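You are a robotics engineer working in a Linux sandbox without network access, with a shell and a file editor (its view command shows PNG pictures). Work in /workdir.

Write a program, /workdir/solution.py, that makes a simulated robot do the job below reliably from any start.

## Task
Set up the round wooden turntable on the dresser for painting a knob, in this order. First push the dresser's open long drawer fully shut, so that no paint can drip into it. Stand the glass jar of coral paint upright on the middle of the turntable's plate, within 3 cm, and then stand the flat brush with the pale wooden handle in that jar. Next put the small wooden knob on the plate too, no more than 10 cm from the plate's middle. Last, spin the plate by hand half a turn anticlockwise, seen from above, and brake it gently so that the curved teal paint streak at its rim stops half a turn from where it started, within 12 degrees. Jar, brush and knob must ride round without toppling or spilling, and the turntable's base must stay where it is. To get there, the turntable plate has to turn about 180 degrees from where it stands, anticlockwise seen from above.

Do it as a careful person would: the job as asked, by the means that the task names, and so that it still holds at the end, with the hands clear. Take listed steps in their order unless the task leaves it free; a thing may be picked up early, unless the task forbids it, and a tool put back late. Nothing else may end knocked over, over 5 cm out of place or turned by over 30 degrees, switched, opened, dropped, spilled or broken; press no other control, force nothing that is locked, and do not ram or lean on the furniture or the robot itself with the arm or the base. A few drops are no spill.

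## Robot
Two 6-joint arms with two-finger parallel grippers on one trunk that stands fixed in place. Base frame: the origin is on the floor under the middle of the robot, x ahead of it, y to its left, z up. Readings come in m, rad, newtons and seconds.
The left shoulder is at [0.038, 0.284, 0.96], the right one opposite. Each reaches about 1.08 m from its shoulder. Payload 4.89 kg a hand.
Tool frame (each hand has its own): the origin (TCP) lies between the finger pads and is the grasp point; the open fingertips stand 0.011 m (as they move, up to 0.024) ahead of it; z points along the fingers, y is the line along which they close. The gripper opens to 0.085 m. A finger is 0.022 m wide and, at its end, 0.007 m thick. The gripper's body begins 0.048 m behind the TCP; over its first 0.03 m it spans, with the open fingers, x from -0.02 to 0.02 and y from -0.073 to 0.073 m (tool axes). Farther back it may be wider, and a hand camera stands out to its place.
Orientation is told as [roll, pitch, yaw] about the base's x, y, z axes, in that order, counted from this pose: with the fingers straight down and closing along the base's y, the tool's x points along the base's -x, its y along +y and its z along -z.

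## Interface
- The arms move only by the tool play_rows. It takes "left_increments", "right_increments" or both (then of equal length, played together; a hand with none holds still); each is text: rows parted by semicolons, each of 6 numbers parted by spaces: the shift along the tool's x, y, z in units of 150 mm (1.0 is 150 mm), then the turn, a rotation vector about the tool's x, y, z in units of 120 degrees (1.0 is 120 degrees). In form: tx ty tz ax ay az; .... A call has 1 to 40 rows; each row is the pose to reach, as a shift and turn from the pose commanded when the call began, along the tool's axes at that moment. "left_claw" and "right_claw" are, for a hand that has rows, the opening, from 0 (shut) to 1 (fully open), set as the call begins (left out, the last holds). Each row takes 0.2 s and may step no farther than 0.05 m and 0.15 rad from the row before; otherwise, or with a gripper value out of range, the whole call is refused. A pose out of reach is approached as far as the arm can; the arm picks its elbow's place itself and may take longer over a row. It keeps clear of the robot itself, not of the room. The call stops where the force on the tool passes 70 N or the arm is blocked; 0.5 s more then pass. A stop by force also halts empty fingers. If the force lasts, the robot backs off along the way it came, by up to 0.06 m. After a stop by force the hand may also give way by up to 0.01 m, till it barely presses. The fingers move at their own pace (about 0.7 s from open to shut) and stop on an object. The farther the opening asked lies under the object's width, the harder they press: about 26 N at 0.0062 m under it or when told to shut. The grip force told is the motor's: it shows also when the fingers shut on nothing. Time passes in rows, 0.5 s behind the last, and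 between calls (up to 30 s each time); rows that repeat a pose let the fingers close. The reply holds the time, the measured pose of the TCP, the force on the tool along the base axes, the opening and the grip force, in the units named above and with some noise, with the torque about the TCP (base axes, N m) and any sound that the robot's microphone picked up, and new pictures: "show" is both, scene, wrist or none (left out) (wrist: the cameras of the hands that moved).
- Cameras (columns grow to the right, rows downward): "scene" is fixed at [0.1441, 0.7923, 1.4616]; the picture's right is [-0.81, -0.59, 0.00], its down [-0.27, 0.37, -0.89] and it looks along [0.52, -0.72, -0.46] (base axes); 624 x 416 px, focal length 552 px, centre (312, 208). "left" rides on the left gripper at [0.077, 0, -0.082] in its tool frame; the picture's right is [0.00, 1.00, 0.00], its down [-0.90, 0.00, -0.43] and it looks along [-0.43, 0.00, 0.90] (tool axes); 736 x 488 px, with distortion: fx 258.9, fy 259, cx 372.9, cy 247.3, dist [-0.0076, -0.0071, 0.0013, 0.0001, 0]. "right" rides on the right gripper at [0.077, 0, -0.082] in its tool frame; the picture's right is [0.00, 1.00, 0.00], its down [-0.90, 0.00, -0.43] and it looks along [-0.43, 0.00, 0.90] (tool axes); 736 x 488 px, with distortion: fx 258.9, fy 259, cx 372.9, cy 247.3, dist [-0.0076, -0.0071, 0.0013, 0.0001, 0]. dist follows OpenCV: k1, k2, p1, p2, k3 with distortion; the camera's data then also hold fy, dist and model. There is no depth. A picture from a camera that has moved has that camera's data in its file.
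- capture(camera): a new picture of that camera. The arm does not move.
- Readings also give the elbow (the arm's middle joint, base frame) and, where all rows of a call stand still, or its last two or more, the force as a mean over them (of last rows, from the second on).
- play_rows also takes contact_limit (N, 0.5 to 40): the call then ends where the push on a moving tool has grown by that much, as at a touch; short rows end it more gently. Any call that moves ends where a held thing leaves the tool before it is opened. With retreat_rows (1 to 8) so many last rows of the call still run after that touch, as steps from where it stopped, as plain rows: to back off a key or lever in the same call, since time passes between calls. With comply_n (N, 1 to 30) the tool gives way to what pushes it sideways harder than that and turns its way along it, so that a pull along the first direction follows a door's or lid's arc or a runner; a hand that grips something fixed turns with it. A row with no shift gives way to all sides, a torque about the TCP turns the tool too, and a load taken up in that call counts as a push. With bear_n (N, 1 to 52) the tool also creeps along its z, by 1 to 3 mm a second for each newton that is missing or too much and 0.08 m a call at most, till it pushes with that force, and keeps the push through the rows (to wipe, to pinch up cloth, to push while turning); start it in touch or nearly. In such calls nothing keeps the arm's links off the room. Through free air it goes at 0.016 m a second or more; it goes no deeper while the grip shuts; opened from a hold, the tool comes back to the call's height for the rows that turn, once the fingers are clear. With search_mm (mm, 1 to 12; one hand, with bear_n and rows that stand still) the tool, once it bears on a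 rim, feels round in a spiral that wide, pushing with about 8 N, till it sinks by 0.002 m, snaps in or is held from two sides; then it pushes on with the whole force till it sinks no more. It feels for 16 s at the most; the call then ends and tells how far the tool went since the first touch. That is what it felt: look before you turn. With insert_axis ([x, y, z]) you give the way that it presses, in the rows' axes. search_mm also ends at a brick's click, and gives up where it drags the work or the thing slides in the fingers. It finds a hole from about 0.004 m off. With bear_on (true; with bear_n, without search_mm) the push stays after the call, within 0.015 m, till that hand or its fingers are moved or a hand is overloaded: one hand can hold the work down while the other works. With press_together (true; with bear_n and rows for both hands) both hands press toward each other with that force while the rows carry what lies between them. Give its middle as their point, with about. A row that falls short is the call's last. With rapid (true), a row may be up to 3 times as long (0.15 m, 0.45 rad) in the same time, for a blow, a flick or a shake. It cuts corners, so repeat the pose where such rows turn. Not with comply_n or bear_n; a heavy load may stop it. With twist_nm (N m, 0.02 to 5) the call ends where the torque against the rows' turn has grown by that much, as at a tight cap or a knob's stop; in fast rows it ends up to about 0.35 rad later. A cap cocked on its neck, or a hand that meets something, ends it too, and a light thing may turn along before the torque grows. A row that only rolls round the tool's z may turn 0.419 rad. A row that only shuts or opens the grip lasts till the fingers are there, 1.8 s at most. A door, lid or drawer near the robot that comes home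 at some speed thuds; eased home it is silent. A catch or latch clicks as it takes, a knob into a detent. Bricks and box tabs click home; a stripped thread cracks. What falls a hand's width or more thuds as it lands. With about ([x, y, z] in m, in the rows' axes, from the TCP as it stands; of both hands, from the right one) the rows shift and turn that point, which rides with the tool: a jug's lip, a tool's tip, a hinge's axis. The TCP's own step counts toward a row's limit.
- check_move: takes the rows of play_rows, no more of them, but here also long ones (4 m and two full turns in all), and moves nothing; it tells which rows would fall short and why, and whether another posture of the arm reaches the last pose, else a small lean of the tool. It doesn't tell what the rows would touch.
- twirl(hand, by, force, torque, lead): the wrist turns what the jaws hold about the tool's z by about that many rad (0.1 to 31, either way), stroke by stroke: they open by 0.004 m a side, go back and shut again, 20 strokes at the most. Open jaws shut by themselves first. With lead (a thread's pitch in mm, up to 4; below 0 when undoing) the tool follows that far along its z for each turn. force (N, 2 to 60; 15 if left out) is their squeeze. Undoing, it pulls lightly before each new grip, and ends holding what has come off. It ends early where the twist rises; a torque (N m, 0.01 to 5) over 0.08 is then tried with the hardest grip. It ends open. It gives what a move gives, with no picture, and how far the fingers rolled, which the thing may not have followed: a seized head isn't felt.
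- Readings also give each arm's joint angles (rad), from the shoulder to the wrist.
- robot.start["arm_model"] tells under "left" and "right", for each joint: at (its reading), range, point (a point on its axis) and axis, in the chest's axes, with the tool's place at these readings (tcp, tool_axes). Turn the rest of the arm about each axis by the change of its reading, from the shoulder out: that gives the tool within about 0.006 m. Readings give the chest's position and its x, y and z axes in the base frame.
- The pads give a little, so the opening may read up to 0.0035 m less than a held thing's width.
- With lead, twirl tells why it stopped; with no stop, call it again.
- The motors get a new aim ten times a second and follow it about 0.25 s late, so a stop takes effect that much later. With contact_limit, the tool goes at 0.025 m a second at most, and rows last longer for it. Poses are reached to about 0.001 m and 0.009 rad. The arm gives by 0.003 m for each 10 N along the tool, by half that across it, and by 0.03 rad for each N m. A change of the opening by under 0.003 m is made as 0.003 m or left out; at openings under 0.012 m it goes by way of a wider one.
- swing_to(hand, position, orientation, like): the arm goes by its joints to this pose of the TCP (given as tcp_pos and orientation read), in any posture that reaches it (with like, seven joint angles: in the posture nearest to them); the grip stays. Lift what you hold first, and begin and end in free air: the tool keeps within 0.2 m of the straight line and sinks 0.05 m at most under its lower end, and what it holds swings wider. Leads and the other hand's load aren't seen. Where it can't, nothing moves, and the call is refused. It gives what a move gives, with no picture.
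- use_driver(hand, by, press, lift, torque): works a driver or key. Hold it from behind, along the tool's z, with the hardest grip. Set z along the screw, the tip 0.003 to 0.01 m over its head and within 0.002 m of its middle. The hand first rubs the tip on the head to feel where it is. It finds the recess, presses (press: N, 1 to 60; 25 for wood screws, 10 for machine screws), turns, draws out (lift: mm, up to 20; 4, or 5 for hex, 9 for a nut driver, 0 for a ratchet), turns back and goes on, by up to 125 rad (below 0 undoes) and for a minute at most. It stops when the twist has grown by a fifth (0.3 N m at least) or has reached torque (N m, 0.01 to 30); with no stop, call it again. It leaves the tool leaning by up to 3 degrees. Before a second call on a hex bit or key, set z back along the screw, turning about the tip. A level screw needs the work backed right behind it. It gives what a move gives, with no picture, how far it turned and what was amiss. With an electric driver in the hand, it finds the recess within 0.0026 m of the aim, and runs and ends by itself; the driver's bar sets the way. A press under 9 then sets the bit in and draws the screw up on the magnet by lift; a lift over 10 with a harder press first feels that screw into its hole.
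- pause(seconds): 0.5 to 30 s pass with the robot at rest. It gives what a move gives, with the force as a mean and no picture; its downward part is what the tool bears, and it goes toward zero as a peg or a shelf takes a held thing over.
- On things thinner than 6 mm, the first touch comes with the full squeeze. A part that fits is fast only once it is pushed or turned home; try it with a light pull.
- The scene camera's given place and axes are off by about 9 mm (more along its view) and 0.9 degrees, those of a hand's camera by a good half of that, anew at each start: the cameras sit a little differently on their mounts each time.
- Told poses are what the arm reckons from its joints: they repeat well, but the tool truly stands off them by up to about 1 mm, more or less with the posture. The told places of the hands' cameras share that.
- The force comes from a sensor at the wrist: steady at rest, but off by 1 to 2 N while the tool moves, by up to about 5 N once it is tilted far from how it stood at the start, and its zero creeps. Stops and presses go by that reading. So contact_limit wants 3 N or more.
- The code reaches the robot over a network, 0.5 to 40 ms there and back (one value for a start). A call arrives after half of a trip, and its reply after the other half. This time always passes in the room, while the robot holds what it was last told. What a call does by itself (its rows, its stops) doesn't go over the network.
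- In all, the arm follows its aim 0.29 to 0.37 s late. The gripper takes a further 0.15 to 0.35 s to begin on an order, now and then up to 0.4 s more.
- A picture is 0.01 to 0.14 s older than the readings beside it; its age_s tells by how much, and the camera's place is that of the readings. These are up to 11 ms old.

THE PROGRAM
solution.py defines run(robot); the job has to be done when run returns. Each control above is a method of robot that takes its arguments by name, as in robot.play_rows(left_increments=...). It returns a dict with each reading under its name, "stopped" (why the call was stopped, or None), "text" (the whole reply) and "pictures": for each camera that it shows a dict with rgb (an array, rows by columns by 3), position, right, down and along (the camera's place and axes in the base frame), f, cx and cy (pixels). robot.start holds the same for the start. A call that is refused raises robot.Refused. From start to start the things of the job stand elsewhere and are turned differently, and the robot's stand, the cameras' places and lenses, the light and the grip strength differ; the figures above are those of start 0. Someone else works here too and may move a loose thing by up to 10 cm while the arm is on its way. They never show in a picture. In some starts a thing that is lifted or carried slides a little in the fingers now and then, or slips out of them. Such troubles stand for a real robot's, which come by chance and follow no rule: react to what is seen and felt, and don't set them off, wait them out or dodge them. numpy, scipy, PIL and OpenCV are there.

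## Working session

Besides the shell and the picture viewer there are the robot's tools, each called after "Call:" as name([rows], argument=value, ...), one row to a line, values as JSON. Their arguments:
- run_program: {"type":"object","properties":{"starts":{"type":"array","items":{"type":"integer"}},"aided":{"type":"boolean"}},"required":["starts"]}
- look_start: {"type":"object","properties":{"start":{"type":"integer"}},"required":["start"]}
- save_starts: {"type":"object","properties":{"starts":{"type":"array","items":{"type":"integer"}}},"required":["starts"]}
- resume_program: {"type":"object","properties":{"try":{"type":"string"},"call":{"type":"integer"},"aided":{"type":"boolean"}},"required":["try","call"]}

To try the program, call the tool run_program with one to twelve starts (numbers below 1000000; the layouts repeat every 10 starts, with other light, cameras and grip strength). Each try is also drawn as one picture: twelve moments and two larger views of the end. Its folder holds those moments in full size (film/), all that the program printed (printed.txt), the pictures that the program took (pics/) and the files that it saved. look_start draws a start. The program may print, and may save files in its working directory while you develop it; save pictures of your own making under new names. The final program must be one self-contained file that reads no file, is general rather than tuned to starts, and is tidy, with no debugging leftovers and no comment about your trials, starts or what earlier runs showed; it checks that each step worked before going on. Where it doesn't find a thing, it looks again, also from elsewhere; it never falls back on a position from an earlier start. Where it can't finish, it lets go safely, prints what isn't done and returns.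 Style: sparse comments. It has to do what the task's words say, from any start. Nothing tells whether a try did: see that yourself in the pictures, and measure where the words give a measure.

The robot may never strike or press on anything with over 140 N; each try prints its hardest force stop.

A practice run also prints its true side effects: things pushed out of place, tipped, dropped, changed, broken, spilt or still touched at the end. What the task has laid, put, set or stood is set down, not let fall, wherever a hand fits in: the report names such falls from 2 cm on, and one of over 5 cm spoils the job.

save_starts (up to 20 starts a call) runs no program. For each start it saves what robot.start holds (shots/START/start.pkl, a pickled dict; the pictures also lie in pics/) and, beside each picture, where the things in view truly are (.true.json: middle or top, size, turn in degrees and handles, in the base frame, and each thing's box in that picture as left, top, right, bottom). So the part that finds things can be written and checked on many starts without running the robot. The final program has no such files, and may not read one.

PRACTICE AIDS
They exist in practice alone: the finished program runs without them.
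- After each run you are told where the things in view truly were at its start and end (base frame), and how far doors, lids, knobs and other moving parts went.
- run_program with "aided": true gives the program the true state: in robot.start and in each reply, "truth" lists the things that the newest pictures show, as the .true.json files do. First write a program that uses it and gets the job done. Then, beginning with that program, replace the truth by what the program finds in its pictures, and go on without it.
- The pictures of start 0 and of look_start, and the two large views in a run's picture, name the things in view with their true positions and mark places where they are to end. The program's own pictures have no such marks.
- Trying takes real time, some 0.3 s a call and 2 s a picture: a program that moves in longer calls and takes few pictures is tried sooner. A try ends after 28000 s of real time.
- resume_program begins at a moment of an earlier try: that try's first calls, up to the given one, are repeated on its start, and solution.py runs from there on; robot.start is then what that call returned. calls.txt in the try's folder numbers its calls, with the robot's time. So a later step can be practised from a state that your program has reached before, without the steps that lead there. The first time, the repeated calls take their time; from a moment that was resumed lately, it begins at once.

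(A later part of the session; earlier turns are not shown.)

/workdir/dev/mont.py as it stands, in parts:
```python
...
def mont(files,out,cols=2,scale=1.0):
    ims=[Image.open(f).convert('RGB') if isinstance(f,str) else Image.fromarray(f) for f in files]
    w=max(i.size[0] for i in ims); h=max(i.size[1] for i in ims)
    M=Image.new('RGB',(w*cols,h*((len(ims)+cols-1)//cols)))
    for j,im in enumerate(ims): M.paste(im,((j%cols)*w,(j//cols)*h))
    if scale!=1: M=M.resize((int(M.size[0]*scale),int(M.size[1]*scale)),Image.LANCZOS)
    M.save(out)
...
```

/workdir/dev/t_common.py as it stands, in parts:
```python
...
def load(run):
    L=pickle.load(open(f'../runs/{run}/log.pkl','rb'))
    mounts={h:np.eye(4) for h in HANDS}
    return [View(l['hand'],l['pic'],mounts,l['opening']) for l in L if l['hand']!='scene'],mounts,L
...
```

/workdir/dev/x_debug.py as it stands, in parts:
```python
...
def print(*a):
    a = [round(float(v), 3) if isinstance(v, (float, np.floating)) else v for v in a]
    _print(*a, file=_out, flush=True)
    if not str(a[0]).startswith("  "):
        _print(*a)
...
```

```bash
cd /workdir; cat dev/p3_see.py; cat dev/t_common.py; cat dev/t_see.py; cat dev/mont.py
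```

```text
# ---------------------------------------------------------------- finding things

PLATE_RADIUS, PLATE_RISE, PLATE_THICK = 0.150, 0.036, 0.016
JAR_RADIUS, JAR_HEIGHT, JAR_FLOOR = 0.042, 0.085, 0.007
KNOB_RADIUS, KNOB_HEIGHT = 0.017, 0.030
BRUSH_HALF, BRUSH_THICK = 0.107, 0.016


def round_shape(*levels, count=24):
    return np.array([r * heading(a) + [0, 0, z] for r, z in levels
                     for a in np.arange(count) * 2 * math.pi / count])


def flat_shape(*stations):
    """Stations along x, each with its half width and half thickness."""
    return np.array([(x, w * c, t * s) for x, w, t in stations
                     for c, s in ((1, .3), (.7, 1), (-.7, 1), (-1, .3), (-1, -.3), (-.7, -1), (.7, -1), (1, -.3))])


# Convex parts with their colours. Jar and knob have their origin at the foot, the brush in its
# middle with x toward the bristles.
PLATE = [(round_shape((PLATE_RADIUS, -PLATE_THICK), (PLATE_RADIUS - 0.001, 0), count=60), "tan")]
JAR = [(round_shape((0.036, 0.001), (0.040, 0.007), (0.0405, JAR_HEIGHT - 0.001), count=36), "coral")]
KNOB = [(round_shape((0.011, 0.001), (KNOB_RADIUS, 0.022), (0.015, 0.027), (0.009, KNOB_HEIGHT)), "tan")]
BRUSH = [(flat_shape((-0.107, .004, .003), (-0.097, .010, .005), (-0.055, .013, .007), (-0.008, .0105, .006)), "tan"),
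         (flat_shape((-0.007, .0105, .006), (0.019, .017, .007)), "tan"),
         (flat_shape((0.021, .018, .007), (0.061, .018, .007)), "grey"),
         (flat_shape((0.063, .018, .006), (0.105, .0205, .005)), "dark")]


def ramp(x, zero, one):
    return np.clip((x - zero) / (one - zero), 0, 1)


def classes(view):
    """How far each pixel belongs to each colour class, from 0 to 1."""
    if view.classes is None:
        rgb = blur(view.rgb, 0.6)
        warm, yellow, light = colours(rgb)
        wood = yellowness(rgb)
        if wood.mean() > 0.01:
            warm = warm - np.clip(np.median(warm[wood]) - 0.25, -0.1, 0.1)
        light = light - (np.median(light[wood]) if wood.mean() > 0.01 else np.percentile(light, 75))
        lit, top = ramp(light, -1.0, -0.65), ramp(yellow, 0.50, 0.74)
        red = ramp(warm - 0.35 * yellow, 0.17, 0.30)
        coral = red * ramp(light, -1.5, -1.1)
        view.classes = {
            "yellow": top * (1 - red),
            "coral": cv2.morphologyEx(coral, cv2.MORPH_CLOSE, np.ones((5, 5))),
            "tan": (1 - top) * ramp(yellow, 0.08, 0.18) * ramp(warm, 0.0, 0.08) * (1 - red) * lit,
            "grey": ramp(yellow, 0.35, 0.15) * ramp(warm, 0.18, 0.08) * lit,
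            "dark": (1 - lit) * (1 - top),
            "handle": np.maximum(coral, (1 - top) * ramp(yellow, 0.2, 0.3) * lit),
            "shade": ramp(light, -0.35, -0.7),
            "teal": ramp(warm, -0.1, -0.4) * ramp(light, -1.5, -1.1),
        }
    return view.classes


def outline(view, points):
    return cv2.convexHull(view.project(points).astype(np.float32))[:, 0]


def unhidden(view, covers):
    """Mask of the pixels behind neither the gripper nor one of the given point sets."""
    mask = view.clear.astype(np.uint8)
    for points in covers:
        if view.project(points).min() > -999:
            cv2.fillConvexPoly(mask, np.round(outline(view, points)).astype(np.int32), 0)
    return cv2.erode(mask, np.ones((3, 3))).astype(np.float32)


def chart(views, grid, z, colour, covers=()):
    """A colour's evidence (-1 to 1) on a level plane, and how many pictures see each cell."""
    total, count = np.zeros(grid.shape, np.float32), np.zeros(grid.shape, np.float32)
    for v in views:
        both, seen = v.sample(grid.points(z), np.dstack([classes(v)[colour], unhidden(v, covers)]))
        weight = both[..., 1] * seen
        total += (2 * both[..., 0] - 1) * weight
        count += weight
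    return total / np.maximum(count, 1), count


def ring_mean(image, cell, inner, outer):
    n = int(outer / cell) + 1
    r = np.hypot(*np.mgrid[-n:n + 1, -n:n + 1]) * cell
    kernel = ((r >= inner) & (r <= outer)).astype(np.float32)
    return cv2.filter2D(image, -1, kernel / kernel.sum(), borderType=cv2.BORDER_CONSTANT)


def best_cell(grid, score):
    at = np.unravel_index(np.argmax(score), score.shape)
    return grid.place(at), score[at]


class Silhouette:
    """Scores poses of a shape by the colour evidence that its outline encloses in some pictures."""

    def __init__(self, shape, views, covers=()):
        self.shape, self.sums = shape, []
        for v in views:
            known = unhidden(v, covers)
            sums = {}
            for colour in {c for _, c in shape}:
                layers = np.dstack([(2 * classes(v)[colour] - 1) * known, known])
                sums[colour] = np.cumsum(np.pad(layers, ((1, 1), (1, 1), (0, 0))), 1)
            self.sums.append((v, sums))

    def enclosed(self, T, pictures=None):
        """Sums of evidence, of pixels in sight and of all pixels (Green's theorem)."""
        total = np.zeros(3)
        for view, sums in pictures or self.sums:
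            for points, colour in self.shape:
                a = outline(view, apply(T, points))
                if a.min() < -999:
                    total[2] += 1000
                    continue
                edge = np.roll(a, -1, 0) - a
                n = int(np.clip(np.abs(edge[:, 1]).max() / 2, 2, 30))
                at = a[:, None] + edge[:, None] * ((np.arange(n) + 0.5) / n)[:, None]
                values = cv2.remap(sums[colour], (at + (0.5, 1)).astype(np.float32), None, cv2.INTER_LINEAR,
                                   borderMode=cv2.BORDER_REPLICATE)
                total += edge[:, 1] @ np.dstack([values, at[..., 0]]).mean(1)
        return total

    def fit(self, place, steps, rounds=5):
        """Pattern search over the arguments of place: pose, mean evidence and share in sight."""
        steps, x = np.array(steps, float), np.zeros(len(steps))
        moves = np.eye(len(x))
        moves = [*moves, *(a + s * b for a, b in itertools.combinations(moves, 2) for s in (1, -1))]
        shares = [s[1] / max(s[2], 1) for s in (self.enclosed(place(*x), [p]) for p in self.sums)]
        pictures = [p for p, share in zip(self.sums, shares) if share >= 0.8 * max(shares)]
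        best = self.enclosed(place(*x), pictures)
        for _ in range(rounds):
            for _ in range(12):
                before = best
                for move in (s * m * steps for m in moves for s in (1, -1)):
                    trial = self.enclosed(place(*(x + move)), pictures)
                    if trial[0] > best[0]:
                        x, best = x + move, trial
                if best is before:
                    break
            steps /= 2
        return place(*x), best[0] / max(best[1], 1), best[1] / max(best[2], 1)


class Top:
    """The dresser's top: frame has its origin at the middle of the front edge, x toward the wall."""

    def __init__(self, frame, depth, width):
        self.frame, self.depth, self.width = frame, depth, width
        self.z = frame[2, 3]
        self.middle = apply(frame, [depth / 2, 0, 0])

    def inset(self, points):
        """How far points lie within the top's edges."""
        p = (np.asarray(points)[..., :2] - self.frame[:2, 3]) @ self.frame[:2, :2]
        return np.minimum(np.minimum(p[..., 0], self.depth - p[..., 0]), self.width / 2 - np.abs(p[..., 1]))

    def grid(self, cell):
        return Grid(self.middle, np.abs(self.frame[:2, :2]) @ [self.depth / 2, self.width / 2] + 0.03, cell)


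def find_top(views, z):
    grid = Grid((0.85, 0), (0.5, 0.8), 0.003)
    evidence, count = chart(views, grid, z, "yellow")
    labels, n = ndimage.label(ndimage.binary_opening((blur(evidence, 1) > 0.5) & (count >= 2), np.ones((5, 5))))
    if n == 0:
        return None
    xy = grid.xy[np.isin(labels, np.flatnonzero(np.bincount(labels.ravel())[1:] > 1500) + 1)]
    if len(xy) < 10000:
        return None
    columns = np.unique(xy[:, 1])
    backs = np.column_stack([[xy[xy[:, 1] == y, 0].max() for y in columns], columns]).astype(np.float32)
    along = cv2.fitLine(backs, cv2.DIST_WELSCH, 0.005, 1e-4, 1e-4)[:2, 0]
    R = turn(Z, math.atan(-along[0] / along[1]))
    p = xy @ R[:2, :2]

    def edges(axis):
        bands = np.round(p[:, 1 - axis] / 0.01)
        ends = np.array([[c.min(), c.max()] for c in (p[bands == b, axis] for b in np.unique(bands))])
        crowd = lambda e: e[np.argmax([(np.abs(e - v) < 0.005).sum() for v in e])]
        return crowd(ends[:, 0]) - 0.002, crowd(ends[:, 1]) + 0.002

    (front, back), (right, left) = edges(0), edges(1)
    return Top(pose(R, R @ [front, (left + right) / 2, z]), back - front, left - right)


def find_drawer(views, top):
    """Upper inner edge of an open drawer's front, as (x, z) in the top's frame, or None."""
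    xs, zs, ys = np.arange(-0.36, 0.06, 0.004), np.arange(-0.60, -0.08, 0.005), np.linspace(-0.3, 0.3, 21)
    x, z, y = np.meshgrid(xs, zs, ys, indexing="ij")
    points = apply(top.frame, np.stack([x, y, z], -1)).reshape(len(xs), -1, 3)
    total, count = 0, 0
    for v in views:
        values, seen = v.sample(points, np.dstack([classes(v)["yellow"], classes(v)["shade"]]))
        values, seen = values.reshape(x.shape + (2,)), seen.reshape(x.shape)
        mean = (values * seen[..., None]).sum(2) / np.maximum(seen.sum(2), 1)[..., None]
        contrast = mean[..., 0] * (1 - mean[..., 1]) - mean[..., 1]
        step = (sum(np.roll(contrast, k, 0) - np.roll(contrast, -k, 0) for k in (1, 2)) / 4).clip(0)
        step *= (seen.mean(2) > 0.3) & (np.roll(mean[..., 1], -2, 0) > 0.4)
        step[:2] = step[-2:] = 0
        total, count = total + step, count + (step > 0.3)
    i, k = np.unravel_index(np.argmax(total), total.shape)
    return np.array([xs[i], zs[k]]) if count[i, k] >= 2 else None


def find_plate(views, top, covers=()):
    grid, z = top.grid(0.004), top.z + PLATE_RISE
    tan = chart(views, grid, z, "tan", covers)[0]
    xy, _ = best_cell(grid, ring_mean(tan, grid.cell, 0.09, PLATE_RADIUS))
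    T, quality, share = Silhouette(PLATE, views, covers).fit(lambda x, y: pose(p=[*(xy + (x, y)), z]), (0.004, 0.004))
    return T[:3, 3] if quality > 0.5 and share > 0.35 else None


def find_jar(views, grid, z, allowed, covers=()):
    """Pose of the jar standing at height z within the allowed cells."""
    layers = [ring_mean(chart(views, grid, z + h, "coral", covers)[0], grid.cell, 0, 0.036) for h in (0.01, 0.04, 0.07)]
    xy, score = best_cell(grid, np.where(allowed, np.mean(layers, 0), -1))
    if score < 0.3:
        return None
    T, quality, share = Silhouette(JAR, views, covers).fit(lambda x, y: pose(p=[*(xy + (x, y)), z]), (0.004, 0.004))
    if DEBUG: print("   jar", score, quality, share)
    return T if quality > 0.7 and share > 0.55 else None


def find_knob(views, grid, z, allowed, covers=()):
    head = ring_mean(chart(views, grid, z + 0.024, "tan", covers)[0], grid.cell, 0, 0.014)
    wood, count = chart(views, grid, z + 0.018, "yellow", covers)
    wood, known = wood * allowed, (count > 0.5) * allowed.astype(np.float32)
    around = ring_mean(wood, grid.cell, 0.025, 0.035) / np.maximum(ring_mean(known, grid.cell, 0.025, 0.035), 0.4)
    xy, score = best_cell(grid, np.where(allowed, np.minimum(head, around) + 0.1 * (head + around), -1))
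    if score < 0.75:
        return None
    T, quality, share = Silhouette(KNOB, views, covers).fit(lambda x, y: pose(p=[*(xy + (x, y)), z]), (0.002, 0.002))
    if DEBUG: print("   knob", score, quality, share)
    return T if quality > 0.5 and share > 0.7 else None


def find_brush(views, grid, z, allowed, covers=()):
    z += BRUSH_THICK / 2
    charts = {c: chart(views, grid, z + 0.003, c, covers)[0] for c in ("tan", "grey", "dark")}
    n = int(BRUSH_HALF / grid.cell) + 3
    best = -1, None, None
    for yaw in np.radians(np.arange(0, 360, 5)):
        score = 0
        for colour, evidence in charts.items():
            kernel = np.zeros((2 * n + 1, 2 * n + 1), np.float32)
            for points in (p for p, c in BRUSH if c == colour):
                corners = (points @ turn(Z, yaw).T)[:, [1, 0]] / grid.cell + n
                cv2.fillConvexPoly(kernel, cv2.convexHull(np.round(corners).astype(np.int32)), 1)
            score = score + cv2.filter2D(evidence, -1, kernel / (3 * kernel.sum()), borderType=cv2.BORDER_CONSTANT)
        xy, score = best_cell(grid, np.where(allowed, score, -1))
        best = max(best, (score, xy, yaw), key=lambda b: b[0])
    score, xy, yaw = best
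    if score < 0.2:
        return None
    start = pose(turn(Z, yaw), [*xy, z])
    T, quality, share = Silhouette(BRUSH, views, covers).fit(
        lambda x, y, a: start @ pose(turn(Z, a), (x, y, 0)), (0.003, 0.002, 0.03))
    if DEBUG: print("   brush", score, quality, share)
    return T if quality > 0.4 and share > 0.5 else None


def find_clutter(views, top, covers):
    """Places on the top that are taken by something other than the given things."""
    grid = top.grid(0.004)
    wood, count = chart(views, grid, top.z + 0.008, "yellow", covers)
    taken = ndimage.binary_opening((wood < -0.2) & (count > 1.5) & (top.inset(grid.xy) > 0.012), np.ones((3, 3)))
    labels, _ = ndimage.label(taken)
    taken &= (np.bincount(labels.ravel()) * grid.cell ** 2 > 0.0025)[labels]
    return grid.xy[::3, ::3][taken[::3, ::3]]


def leaning_brush(jar, azimuth, lean, spin=0.0):
    """Pose of the brush with its tip on the jar's floor and its face on the rim."""
    R = turn(Z, azimuth) @ turn(Y, math.pi / 2 + lean) @ turn(X, spin)
    out = 0.027 - (JAR_HEIGHT - JAR_FLOOR) * math.tan(lean)
    tip = jar + heading(azimuth) * max(out, -0.028) + Z * (JAR_FLOOR + 0.005 * math.sin(lean))
    return pose(R, tip - BRUSH_HALF * R[:, 0])


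def find_brush_in_jar(views, jar, covers):
    shape = Silhouette([(BRUSH[0][0], "handle")], views, covers)
    tries = itertools.product(np.radians(np.arange(0, 360, 6)), np.radians(np.arange(6, 42, 4)))
    a, lean = max(tries, key=lambda t: shape.enclosed(leaning_brush(jar, *t))[0])
    T, quality, share = shape.fit(lambda da, dl, x, y: shifted(leaning_brush(jar, a + da, lean + dl), (x, y, 0)),
                                  (0.05, 0.03, 0.002, 0.002), 3)
    if DEBUG: print("   brush in jar", math.degrees(a), math.degrees(lean), T[:3, 3], quality, share)
    return T if quality > 0.3 and share > 0.5 else None


def paint_marks(views, plate, covers=()):
    """The teal marks on the plate by radius and angle, and which of those cells are in sight."""
    radii, angles = np.arange(0.05, 0.146, 0.003), np.radians(np.arange(360))
    points = plate + radii[:, None, None] * np.array([heading(a) for a in angles])
    total, count = 0, 0
    for v in views:
        both, seen = v.sample(points, np.dstack([classes(v)["teal"], unhidden(v, covers)]))
        weight = both[..., 1] * seen * (1 - v.sample(points, classes(v)["dark"])[0])
        total, count = total + both[..., 0] * weight, count + weight
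    return blur(total / np.maximum(count, 0.5), 1.0), (count > 0.5).astype(float)


def turned_since(before, now):
    """Angle by which the marks have turned, or None where they don't match."""
    (a, seen_a), (b, seen_b) = before, now
    slide = lambda p, q: np.fft.irfft(np.conj(np.fft.rfft(p)) * np.fft.rfft(q)).sum(0)
    score = slide(a, b) / np.sqrt(np.maximum(slide(a * a, seen_b), 0.15 * (a * a).sum() + 1)
                                  * np.maximum(slide(seen_a, b * b), 1))
    best = np.argmax(score)
    if DEBUG: print("   marks", best, score[best], np.roll(score, -best)[15:-15].max())
    return deg(best) if score[best] > 0.6 else None
import glob,pickle,time,json,sys
DEBUG=True
for f in sorted(glob.glob('p[1-4]_*.py')): exec(compile(open(f).read(),f,'exec'))
from mont import mont
np.set_printoptions(precision=4,suppress=True,linewidth=200)
def load(run):
    L=pickle.load(open(f'../runs/{run}/log.pkl','rb'))
    mounts={h:np.eye(4) for h in HANDS}
    return [View(l['hand'],l['pic'],mounts,l['opening']) for l in L if l['hand']!='scene'],mounts,L
def u8(a): return np.clip(a,0,255).astype(np.uint8)
def loadcal(run):
    V,m,L=load(run); m2,z=pickle.load(open(f'../runs/{run}/cal.pkl','rb')); m.update(m2); return V,z,L
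def show(v):
    c=classes(v); col={'yellow':(110,110,0),'coral':(255,0,0),'tan':(255,200,200),'grey':(0,160,255),'dark':(120,0,160),'teal':(0,255,0)}
    return u8(sum(c[k][...,None]*np.array(col[k]) for k in col)*(0.4+0.6*v.clear[...,None]))
def truth(i): return {t['name']:t for t in json.load(open(f'../shots/{i%10}/pics/000_left.true.json'))['things']}
exec(open('t_common.py').read())
DEBUG=True
import builtins
last=[]
def print(*a):
    if a[0].startswith('   '): last[:]=a[1:]
    else: builtins.print(*a)
for run,i in [('003_start4',4),('004_start1',1),('004_start5',5),('004_start16',16),('004_start7',7)]:
    V,z,L=loadcal(run); T=truth(i); t=time.time(); c=np.array(T['turntable']['top'])
    s=pickle.load(open(f'../shots/{i}/start.pkl','rb')); V0=[View(h,s['pictures'][h],V[0].mounts) for h in HANDS]
    S=V[:10]
    top=find_top(S,z); p=find_plate(S,top)
    print(run,'top',top.frame[:3,3]-c*[1,1,0],top.frame[1,0].round(4),round(top.depth,3),round(top.width,3),'plate',(p-c)*1000,'drawer',find_drawer(V0+S,top),find_drawer(S,top))
    g=top.grid(0.003); ok=top.inset(g.xy)>0; cov=[apply(pose(p=p),PLATE[0][0])]
    for name,f,key in (('mixing jar',find_jar,()),('wooden knob',find_knob,cov),('flat brush',find_brush,cov)):
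        out=[]
        for vs in [S]+[[v] for v in V]:
            last[:]=[]; r=f(vs,g,z,ok,key)
            out.append('-' if r is None else '%.0f,%.0f'%tuple((r[:2,3]-T[name]['centre'][:2])*1000)+(',%.0fd'%math.degrees(wrap(bearing(r[:3,0])-deg(T[name]['yaw']))) if 'brush' in name else ''))
            if last and (r is None or np.linalg.norm(r[:2,3]-T[name]['centre'][:2])>0.006 or len(vs)>1): out[-1]+='[%.2f %.2f %.2f]'%tuple(last)
        print('  ',name,' '.join(out))
    print('  ',time.time()-t)
import sys
from PIL import Image
def mont(files,out,cols=2,scale=1.0):
    ims=[Image.open(f).convert('RGB') if isinstance(f,str) else Image.fromarray(f) for f in files]
    w=max(i.size[0] for i in ims); h=max(i.size[1] for i in ims)
    M=Image.new('RGB',(w*cols,h*((len(ims)+cols-1)//cols)))
    for j,im in enumerate(ims): M.paste(im,((j%cols)*w,(j//cols)*h))
    if scale!=1: M=M.resize((int(M.size[0]*scale),int(M.size[1]*scale)),Image.LANCZOS)
    M.save(out)
if __name__=='__main__':
    mont(sys.argv[3:],'/tmp/a.png',int(sys.argv[1]),float(sys.argv[2]))
```

```bash
cd /workdir; cat dev/e3.py; cat dev/x_hand.py; cat shots/0/pics/000_left.true.json; python3 - <<'E'
import json
for i in range(10):
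    T={}
    for c in ('left','right','scene'):
        for t in json.load(open(f'/workdir/shots/{i}/pics/000_{c}.true.json'))['things']: T[t['name']]=t
    print(i,[(n,[round(v,3) for v in (t.get('centre') or t.get('top'))[:2]],round(t.get('yaw',0))) for n,t in T.items() if n in('turntable','mixing jar','wooden knob','flat brush')])
E
```

```text
def run(robot):
    b=Bot(robot)
    T={t['name']:t for t in robot.start['truth']}
    c=np.array(T['turntable']['top'])
    L,R='left','right'
    parkL=tool((0.42,0.40,1.2),deg(-45),deg(35)); parkR=tool((0.42,-0.38,1.2),deg(45),deg(35))
    b.both({L:parkL,R:parkR},claw=0.03)
    j=np.array(T['mixing jar']['centre']); tilt=deg(30 if j[0]>0.9 else 10)
    def pinch(p,yaw): return tool(p+heading(yaw+math.pi/2)*0.038-heading(yaw)*0.012*math.tan(tilt)+[0,0,0.085-0.008],yaw,tilt)
    G=pinch(j*[1,1,0]+[0,0,0.905],deg(-8))
    b.joint(L,shifted(G,[0,0,0.1])); b.move(L,G@pose(p=(0,0,-0.04))); b.snap(L,'jar above')
    b.move(L,G,step=0.005,contact_limit=4); b.say(L,'down'); b.snap(L,'jar at')
    b.play({L:[b.cmd[L]]},claw=0); b.say(L,'closed'); b.truth('mixing jar')
    b.move(L,shifted(G,[0,0,0.055]),step=0.02,ease=True); b.say(L,'lifted'); b.snap(L,'jar held'); b.truth('mixing jar')
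    Q=pinch(c,deg(-35))
    b.move(L,shifted(Q,[0,0,0.019]),step=0.025,ease=True); b.say(L,'over'); b.snap(R,'jar over'); b.truth('mixing jar')
    b.move(L,shifted(Q,[0,0,-0.005]),step=0.002,contact_limit=4); b.say(L,'set')
    b.play({L:[b.cmd[L]]},claw=0.03); b.say(L,'opened')
    b.move(L,Q@pose(p=(0,0,-0.08)),step=0.02,ease=True); b.snap(L,'jar set'); b.joint(L,parkL); b.truth('mixing jar','turntable plate')
    br=T['flat brush']; yaw=deg(br['yaw']); B=pose(turn(Z,yaw),br['centre'])
    if br['centre'][0]>0.9: b.dump(); return
    G=tool(apply(B,[-0.045,0,0])-heading(yaw)*0.007,yaw,deg(30)); G[2,3]=0.931
    b.joint(R,shifted(G,[0,0,0.1]),claw=0.045); b.snap(R,'brush above')
    b.move(R,shifted(G,[0,0,0.02])); b.move(R,shifted(G,[0,0,-0.01]),step=0.002,contact_limit=4); b.say(R,'touch')
    G=shifted(b.cmd[R],[0,0,0.003]); b.move(R,G)
    b.play({R:[b.cmd[R]]},claw=0); b.say(R,'closed'); b.snap(R,'brush gripped'); b.truth('flat brush')
    rel=inverse(B)@G
    b.move(R,shifted(G,[0,0,0.25]),step=0.025,ease=True); b.say(R,'lifted'); b.snap(R,'brush held'); b.truth('flat brush')
    def stand(tip,az,lean):
        Rm=turn(Z,az+math.pi)@turn(Y,math.pi/2-lean); return pose(Rm,tip-Rm[:,0]*0.107)@rel
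    az=deg(70); tip=c+[0,0,0.007]+heading(az)*0.012
    b.joint(R,stand(tip+[0,0,0.12],az,0),step=0.03,ease=True); b.say(R,'over'); b.snap(R,'brush over'); b.snap(L,'brush over'); b.truth('flat brush')
    b.move(R,stand(tip+[0,0,0.02],az,0),step=0.02,ease=True)
    b.move(R,stand(tip+[0,0,0.012],az,-deg(14)),step=0.02,ease=True); b.say(R,'leaned')
    b.move(R,stand(tip+[0,0,-0.005],az,-deg(14)),step=0.002,contact_limit=3); b.say(R,'in'); b.snap(L,'brush in'); b.truth('flat brush','mixing jar')
    b.play({R:[b.cmd[R]]},claw=0.05); b.say(R,'opened'); b.snap(L,'brush free'); b.snap(R,'brush free'); b.truth('flat brush','mixing jar')
    b.move(R,b.cmd[R]@pose(p=(0,0,-0.1))); b.joint(R,parkR); b.snap(R,'brush free'); b.truth('flat brush','mixing jar','turntable plate')
    # spin
    def rim(a,z): return tool(c+heading(a)*0.125+[0,0,z],deg(-25),deg(15))@pose(p=(0,0,-0.024))
    b.joint(L,rim(deg(90),0.1),claw=0); b.move(L,rim(deg(90),0.015)); b.move(L,rim(deg(90),-0.005),step=0.002,contact_limit=4); b.say(L,'touch')
    z=(b.cmd[L]@pose(p=(0,0,0.024)))[2,3]-c[2]; print(z)
    b.last=robot.pause(seconds=0.5); b.say(L,'pause')
    for k in range(3):
        b.move(L,*[rim(deg(a),z-0.001) for a in np.linspace(90+60*k,150+60*k,13)],step=0.012,ease=True); b.say(L,'turned'); b.truth('flat brush','mixing jar','turntable plate')
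    b.move(L,rim(deg(270),0.05),step=0.01,ease=True); b.truth('turntable plate'); robot.pause(seconds=3); b.truth('turntable plate'); b.snap(R,'end')
    b.dump()

import pickle
np.set_printoptions(precision=4,suppress=True,linewidth=200)
class Bot:
    def __init__(self, robot):
        self.robot=robot; self.last=robot.start
        s=robot.start
        self.log=[]
        if 'arm_model' in s:
            chest=pose(np.array(s['chest axes']).T,s['chest position'])
            self.arm={h:Arm(s['arm_model'][h],chest) for h in HANDS}
        self.cmd={h:self.tcp(h) for h in HANDS}
    def tcp(self,h):
        return pose(Rotation.from_euler('xyz',self.last[h+'_orientation']).as_matrix()@FINGERS_DOWN,self.last[h+'_tcp_pos'])
    def q(self,h): return np.array(self.last[h+'_joint angles'])[Arm.REAL]
    def rows(self,h,poses):
        inv=inverse(self.cmd[h]); out=[]
        for T in poses:
            D=inv@T
            out.append(' '.join(f'{v:.5f}' for v in [*(D[:3,3]/0.15),*(rotvec(D[:3,:3])/deg(120))]))
        return ';'.join(out)
    def play(self,plans,claw=None,**kw):
        n=len(next(iter(plans.values())))
        for i in range(0,n,40):
            args={h+'_increments':self.rows(h,p[i:i+40]) for h,p in plans.items()}
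            if claw is not None: args.update({h+'_claw':claw/0.085 for h in plans})
            self.last=self.robot.play_rows(**args,**kw)
            for h,p in plans.items():
                if not self.last['stopped']: self.cmd[h]=p[i:i+40][-1]
                elif 'line' in self.last['stopped']:
                    fine=resample([self.cmd[h]]+p[i:i+40],0.0003,0.002)
                    self.cmd[h]=min(fine,key=lambda T:gap(T,self.tcp(h))[0]+0.02*gap(T,self.tcp(h))[1])
                else: self.cmd[h]=self.tcp(h)
            if self.last['stopped']:
                print('STOP',self.last['stopped'][:70]); break
        return self.last
    def move(self,h,*path,step=0.04,st=0.12,ease=False,**kw):
        return self.play({h:resample([self.cmd[h],*path],step,st,ease)},**kw)
    def both(self,goals,**kw):
        n=max(len(resample([self.cmd[h],g],0.04,0.12)) for h,g in goals.items())
        return self.play({h:resample([self.cmd[h],g],0.04,0.12,count=n) for h,g in goals.items()},**kw)
    def snap(self,h,tag=''):
        r=self.robot.capture(camera=h); self.cap=r
        self.log.append(dict(hand=h,tag=tag,pic=r['pictures'][h],tcp=self.tcp(h) if h!='scene' else None,cmd=self.cmd.get(h),truth=r.get('truth'),opening=self.last.get(h+'_opening')))
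        return r['pictures'][h]
    def say(self,h,tag=''):
        r=self.last
        print(tag,h,r['time'],'p',r[h+'_tcp_pos'],'F',r[h+'_contact_force'],'M',r[h+'_moment'],'open',r[h+'_opening'],r[h+'_gripper_force'],'err',self.tcp(h)[:3,3]-self.cmd[h][:3,3])
    def dump(self): pickle.dump(self.log,open('log.pkl','wb'))
    def joint(self,h,T,**kw):
        A=self.arm[h]; q0=A.solve(self.cmd[h],self.q(h)); q1=A.solve(T,q0)
        assert q1 is not None
        n=int(np.abs(q1-q0).max()/0.05)+2
        return self.move(h,*[A.forward(q0+(q1-q0)*s) for s in np.linspace(0,1,n)[1:-1]],T,**kw)
    def truth(self,*names):
        r=self.robot.capture(camera='scene')
        print('   TRUTH',[(t['name'],t['centre'],t.get('tilt'),t.get('yaw'),t.get('now')) for t in r['truth'] if t['name'] in names])
        return {t['name']:t for t in r['truth']}
{"time_s": 0.0, "things": [{"name": "middle dresser drawer", "centre": [0.688, 0.0, 0.544], "handles": [[0.503, -0.224, 0.538], [0.503, 0.224, 0.538]], "moves": "slides", "axis": [-1.0, 0.0, 0.0], "now": 0.1, "shut_open": [0.0, 0.3], "box": [135, 179, 442, 230]}, {"name": "mixing jar", "centre": [1.026, 0.295, 0.948], "size": [0.084, 0.082, 0.085], "yaw": 147.0, "tilt": 0, "foot_top_z": [0.905, 0.99], "box": [382, 391, 416, 443]}, {"name": "turntable", "top": [0.71, 0.0, 0.941], "size": [0.21, 0.21], "yaw": -90.0}, {"name": "flat brush", "centre": [0.97, -0.151, 0.913], "size": [0.214, 0.041, 0.016], "yaw": -37.0, "tilt": 0, "foot_top_z": [0.905, 0.921]}, {"name": "wooden knob", "centre": [0.769, 0.457, 0.92], "size": [0.034, 0.034, 0.03], "yaw": -159.0, "tilt": 0, "foot_top_z": [0.905, 0.935]}, {"name": "turntable plate", "centre": [0.71, 0.0, 0.933], "moves": "turns", "axis": [0.0, 0.0, 1.0], "pivot": [0.71, 0.0, 0.905], "now": -0.0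, "shut_open": [0.0, 360.0], "box": [185, 253, 335, 369]}]}0 [('mixing jar', [1.026, 0.295], 147), ('turntable', [0.71, 0.0], -90), ('flat brush', [0.97, -0.151], -37), ('wooden knob', [0.769, 0.457], -159)]
1 [('mixing jar', [0.947, 0.307], 175), ('turntable', [0.71, -0.05], -90), ('flat brush', [0.902, -0.049], -71), ('wooden knob', [0.887, 0.108], -32)]
2 [('mixing jar', [0.871, 0.457], -95), ('turntable', [0.76, 0.0], -90), ('flat brush', [0.87, -0.179], -16), ('wooden knob', [0.684, 0.327], -23)]
3 [('mixing jar', [0.833, 0.479], 74), ('turntable', [0.76, 0.0], -90), ('flat brush', [0.812, -0.23], 0), ('wooden knob', [0.755, 0.226], 65)]
4 [('mixing jar', [0.674, 0.35], 131), ('turntable', [0.71, 0.05], -90), ('flat brush', [0.713, -0.146], 0), ('wooden knob', [0.745, 0.509], -63)]
5 [('mixing jar', [1.046, 0.356], 51), ('turntable', [0.76, 0.0], -90), ('flat brush', [0.998, -0.147], 163), ('wooden knob', [0.764, 0.272], 82)]
6 [('mixing jar', [0.803, 0.405], 0), ('turntable', [0.66, 0.0], -90), ('flat brush', [0.836, -0.059], -99), ('wooden knob', [0.783, 0.316], 74)]
7 [('mixing jar', [0.973, 0.345], 10), ('turntable', [0.66, 0.0], -90), ('flat brush', [0.825, -0.138], 94), ('wooden knob', [0.895, 0.436], -37)]
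8 [('mixing jar', [0.705, 0.398], 122), ('turntable', [0.66, 0.0], -90), ('flat brush', [0.721, -0.185], 174), ('wooden knob', [0.61, 0.43], 19)]
9 [('mixing jar', [0.805, 0.236], -132), ('turntable', [0.71, 0.0], -90), ('flat brush', [0.768, -0.227], -9), ('wooden knob', [0.643, 0.463], 59)]
```

View /workdir/start0/pics/000_scene.png

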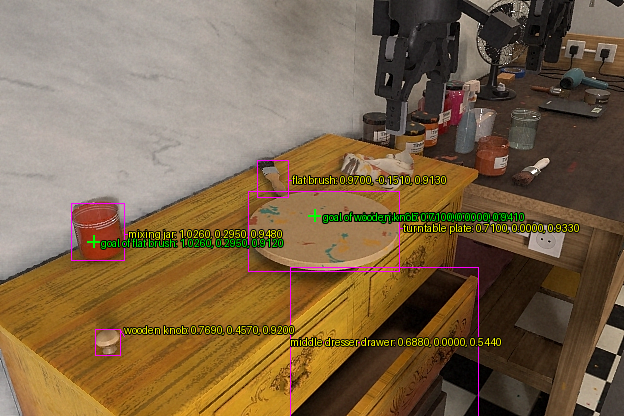

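```bash
cd /workdir; sed -n 1,40p dev/e2.py; head -c 5000 runs/005_start4/printed.txt; cd dev; python3 - <<'E'
import pickle
for r in ('005_start4','006_start4','006_start5'):
    L=pickle.load(open(f'../runs/{r}/log.pkl','rb'))
    print(r,[(i,l['hand'][0],l['tag']) for i,l in enumerate(L)])
E
```

```text
def run(robot):
    b=Bot(robot)
    T={t['name']:t for t in robot.start['truth']}
    c=np.array(T['turntable']['top'])
    L,R='left','right'
    parkL=tool((0.45,0.45,1.22),deg(-35),deg(30)); parkR=tool((0.45,-0.42,1.22),deg(35),deg(30))
    b.both({L:tool((0.45,0.1,1.15),0,deg(25)),R:parkR},claw=0.0)
    b.snap(L,'drawer')
    P=tool((c[0]-0.25,c[1]-0.03,0.60),0,deg(40))
    b.move(L,shifted(P,[0,0,0.4]),P); b.say(L,'pre'); print(b.q(L), b.arm[L].solve(P,b.q(L))); b.snap(L,'drawer')
    for k in range(12):
        b.move(L,shifted(b.cmd[L],[0.02,0,0]),step=0.005,contact_limit=25); b.say(L,'push')
        if b.last['stopped']: print(b.last['text'][:300]); break
    b.last=robot.pause(seconds=0.5); b.say(L,'pause'); b.snap(L,'shut')
    b.move(L,shifted(P,[0.03,0,0]),shifted(P,[0.03,0,0.5]),claw=0.085); b.snap(L,'shut')
    # jar
    j=np.array(T['mixing jar']['centre']); G=tool((j[0],j[1],0.99-0.025),deg(-10),deg(20))
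    b.move(L,shifted(G,[0,0,0.12])); b.move(L,shifted(G,[0,0,0.05])); b.snap(L,'jar above'); b.say(L,'above')
    b.move(L,G,step=0.005,contact_limit=4); b.say(L,'down'); b.snap(L,'jar at')
    b.play({L:[b.cmd[L]]},claw=0); b.say(L,'closed')
    b.move(L,shifted(G,[0,0,0.055]),step=0.02,ease=True); b.say(L,'lifted'); b.snap(L,'jar held')
    b.last=robot.pause(seconds=0.5); b.say(L,'pause')
    Q=tool((c[0],c[1],0.99-0.025+0.036),deg(-35),deg(20))
    b.move(L,shifted(Q,[0,0,0.019]),step=0.025,ease=True); b.say(L,'over'); b.snap(R,'jar over')
    b.move(L,shifted(Q,[0,0,-0.005]),step=0.002,contact_limit=4); b.say(L,'set')
    b.play({L:[b.cmd[L]]},claw=0.085); b.say(L,'opened')
    b.move(L,shifted(Q,[0,0,0.1]),step=0.02,ease=True); b.snap(L,'jar set'); b.move(L,parkL)
    # brush
    br=T['flat brush']; yaw=deg(br['yaw']); B=pose(turn(Z,yaw),br['centre'])
    G=tool(apply(B,[-0.045,0,0]),yaw,deg(30)); G[2,3]=0.905+0.0255
    b.move(R,shifted(G,[0,0,0.1]),claw=0.045); b.snap(R,'brush above'); b.say(R,'above')
    b.move(R,shifted(G,[0,0,0.02])); b.move(R,shifted(G,[0,0,-0.01]),step=0.002,contact_limit=4); b.say(R,'touch')
    G=shifted(b.tcp(R),[0,0,0.004]); b.move(R,G)
    b.play({R:[b.cmd[R]]},claw=0); b.say(R,'closed'); b.snap(R,'brush gripped')
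    rel=inverse(B)@G
    b.move(R,shifted(G,[0,0,0.2]),step=0.025,ease=True); b.say(R,'lifted'); b.snap(R,'brush held')
    def stand(tip,az,lean):
        Rm=turn(Z,az)@turn(Y,math.pi/2-lean); return pose(Rm,tip-Rm[:,0]*0.107)@rel
    az=deg(35); tip=c+[0,0,0.007]+heading(az)*0.01
pre left t 7.8 p [0.4603, 0.0201, 0.6003] o [-0.002, -0.7, 0.004] F [0.5, -0.3, -2.5] M [0.06, -0.25, -0.06] open 0.0 21.1 err [0.0003 0.0001 0.0003] [-0.0015 -0.0019  0.0027]
[0.733 1.176 2.037 3.77  2.016 0.606] [0.7319 1.176  2.0371 3.771  2.0148 0.6028]
push left t 9.5 p [0.4801, 0.0203, 0.6007] o [-0.002, -0.7, 0.004] F [-0.1, -0.5, -2.6] M [0.09, -0.31, -0.03] open 0.0 21.0 err [0.0001 0.0003 0.0007] [-0.0015 -0.0019  0.0027]
push left t 11.1 p [0.4929, 0.0198, 0.6008] o [0.0, -0.689, 0.002] F [-23.1, 2.0, 2.7] M [0.02, -0.08, -0.03] open 0.0 18.3 err [-0.0071 -0.0002  0.0008] [-0.      0.0091  0.002 ]
push left t 12.7 p [0.5124, 0.02, 0.6009] o [0.0, -0.689, 0.0] F [-23.7, 2.0, 2.9] M [0.05, -0.12, 0.02] open 0.0 17.6 err [-0.0076 -0.      0.0009] [0.     0.0091 0.    ]
push left t 14.3 p [0.532, 0.0201, 0.6007] o [0.002, -0.689, 0.0] F [-23.5, 2.0, 2.5] M [0.12, -0.15, 0.03] open 0.0 18.1 err [-0.008   0.0001  0.0007] [0.0015 0.0091 0.0013]
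push left t 15.9 p [0.552, 0.02, 0.6009] o [0.002, -0.689, 0.0] F [-23.6, 2.4, 3.3] M [0.07, -0.14, 0.03] open 0.0 17.9 err [-0.008  -0.      0.0009] [0.0015 0.0091 0.0013]
push left t 17.6 p [0.5721, 0.0199, 0.6007] o [0.002, -0.689, 0.0] F [-23.1, 1.0, 2.1] M [0.09, -0.11, -0.03] open 0.0 17.7 err [-0.0079 -0.0001  0.0007] [0.0015 0.0091 0.0013]
push left t 19.2 p [0.5907, 0.0199, 0.6006] o [0.002, -0.688, -0.002] F [-26.4, 1.9, 3.3] M [0.14, -0.05, 0.0] open 0.0 18.2 err [-0.0093 -0.0001  0.0006] [ 0.0015  0.0101 -0.0007]
STOP stopped in row 4 (left hand): the force on the tool changed by as much as was asked; the commanded pose now lies on the row's line, as far along as the tool got
push left t 20.6 p [0.5907, 0.0199, 0.5999] o [0.0, -0.682, 0.0] F [-1.9, 0.3, -2.6] M [0.09, -0.23, -0.02] open 0.0 18.0 err [0. 0. 0.] [0. 0. 0.]
time: 20.6
left_tcp_pos: [0.5907, 0.0199, 0.5999]
left_orientation: [0.0, -0.682, 0.0]
left_contact_force: [-1.9, 0.3, -2.6]
left_moment: [0.09, -0.23, -0.02]
left_opening: 0.0
left_gripper_force: 18.0
left_joint angles: [0.567, 1.189, 0.0, 1.808, 3.597, 1.918, 0.459]
left_elbow: [0.3891, 0.202, 1.1
pause left t 21.6 p [0.5906, 0.0199, 0.5996] o [0.0, -0.695, 0.001] F [-5.8, 0.9, -1.2] M [0.09, -0.26, -0.02] open 0.0 18.0 err [-0.0001  0.     -0.0003] [ 0.    -0.013  0.001]
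above left t 29.4 p [0.6679, 0.3494, 1.0168] o [0.002, -0.368, -0.173] F [-0.2, -0.5, -0.5] M [0.08, -0.08, -0.03] open 0.0851 0.1 err [-0.0061 -0.0006  0.0018] [-0.0014 -0.019   0.0022]
STOP stopped in row 6 (left hand): the force on the tool changed by as much as was asked; the commanded pose now lies on the row's line, as far along as the tool got
down left t 31.2 p [0.6684, 0.3497, 0.9979] o [0.002, -0.367, -0.171] F [0.6, -0.1, -1.3] M [0.07, -0.03, -0.04] open 0.0851 0.2 err [0. 0. 0.] [0. 0. 0.]
closed left t 33.0 p [0.6681, 0.35, 0.999] o [0.007, -0.363, -0.173] F [0.7, -0.4, 2.0] M [0.17, -0.04, 0.0] open 0.0832 27.7 err [-0.0003  0.0003  0.0011] [ 0.0053  0.0031 -0.0002]
STOP stopped in row 2 (left hand): the held thing left the tool; the commanded pose is now the measured one
lifted left t 34.1 p [0.6736, 0.3498, 1.0197] o [0.001, -0.345, -0.181] F [0.4, -0.2, -1.4] M [0.05, -0.05, -0.05] open 0.0527 2.0 err [0. 0. 0.] [0. 0. 0.]
pause left t 35.2 p [0.6736, 0.3498, 1.0195] o [0.003, -0.345, -0.181] F [0.3, -0.4, -1.1] M [0.07, -0.07, -0.04] open 0.0 22.2 err [ 0.      0.     -0.0002] [ 0.0019 -0.0003  0.0007]
over left t 39.6 p [0.7093, 0.0501, 1.0202] o [0.003, -0.351, -0.613] F [1.1, -0.3, -0.7] M [0.07, 0.1, -0.06] open 0.0 22.5 err [-0.0007  0.0001  0.0002] [ 0.0012 -0.0032 -0.0011]
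set left t 42.7 p [0.7097, 0.0503, 0.9958] o [0.003, -0.351, -0.613] F [0.2, -0.6, 0.0] M [0.12, 0.02, -0.02] open 0.0 22.3 err [-0.0003  0.0003 -0.0002] [ 0.0012 -0.0032 -0.0011]
opened left t 44.5 p [0.7097, 0.0503, 0.9957] o [0.003, -0.351, -0.613] F [0.6, -0.1, 0.2] M [0.05, 0.07, -0.05] open 0.0851 0.1 err [-0.0003  0.0003 -0.0003] [ 0.0012 -0.0032 -0.0011]
above right t 53.5 p [0.6683, -0.1472, 1.03] o [-0.005, -0.529, 0.005] F [1.7, -0.6, 0.6] M [0.04, 0.25, 0.05] open 0.0455 0.1 err [ 0.0003 -0.0012 -0.0005] [-0.0043 -0.0054  0.0025]
STOP stopped in row 13 (right hand): the force on the tool changed by as much as was asked; the commanded pose now lies on the row's line, as far along as the tool got
touch right t 57.7 p [0.6683, -0.1472, 0.9294] o [-0.004, -0.529, 0.005] F [1.5, -0.9, 1.8] M [0.1, 0.25, 0.07] open 0.0455 0.1 err [0. 0. 0.] [0. 0. 0.]
closed right t 60.0 p [0.6684, -0.1476, 0.9335] o [-0.005, -0.529, 0.002] F [1.6, -1.0, 0.9] M [0.09, 0.22, 0.04] open 0.0252 28.4 err [ 0.0001 -0.0004  0.0001] [-0.0009 -0.     -0.0035]
lifted right t 63.1 p [0.6686, -0.1476, 1.1334] o [-0.005, -0.527, 0.004] F [2.2, -0.9, 0.4] M [0.08, 0.35, 0.05] open 0.0252 27.8 err [ 0.0003 -0.0004  0.    ] [-0.0009  0.002  -0.0015]
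over right t 65.7 p [0.699, -0.0518, 1.1671] o [-0.127, 0.164, 0.244] F [-0.3, -0.1, -0.9] M [0.01, -0.03, -0.01] open 0.0252 27.8 err [-0.0366 -0.11005_start4 [(0, 'l', 'drawer'), (1, 'l', 'drawer'), (2, 'l', 'shut'), (3, 'l', 'shut'), (4, 'l', 'jar above'), (5, 'l', 'jar at'), (6, 'l', 'jar held'), (7, 'r', 'jar over'), (8, 'l', 'jar set'), (9, 'r', 'brush above'), (10, 'r', 'brush gripped'), (11, 'r', 'brush held'), (12, 'r', 'brush over'), (13, 'l', 'brush over'), (14, 'l', 'brush in'), (15, 'l', 'brush free'), (16, 'r', 'brush free'), (17, 'r', 'brush free'), (18, 'l', 'knob above'), (19, 'l', 'knob held'), (20, 'l', 'knob set')]
006_start4 [(0, 'l', 'jar above'), (1, 'l', 'jar at'), (2, 'l', 'jar held'), (3, 'r', 'jar over'), (4, 'l', 'jar set'), (5, 'r', 'brush above'), (6, 'r', 'brush gripped'), (7, 'r', 'brush held'), (8, 'r', 'brush over'), (9, 'l', 'brush over'), (10, 'l', 'brush in'), (11, 'l', 'brush free'), (12, 'r', 'brush free'), (13, 'r', 'brush free'), (14, 'r', 'end')]Traceback (most recent call last):
  File "<stdin>", line 3, in <module>
FileNotFoundError: [Errno 2] No such file or directory: '../runs/006_start5/log.pkl'
```

```bash
cd /workdir/dev; python3 - <<'E'
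import pickle,numpy as np
from mont import mont
A=pickle.load(open('../runs/005_start4/log.pkl','rb')); B=pickle.load(open('../runs/006_start4/log.pkl','rb'))
ims=[A[0],A[3],A[19],A[20],B[2],B[6],B[8],B[9],B[14]]
mont([np.asarray(l['pic']['rgb'],np.uint8) for l in ims],'/tmp/a.png',3,0.72)
E
```

```text
(no output)
```

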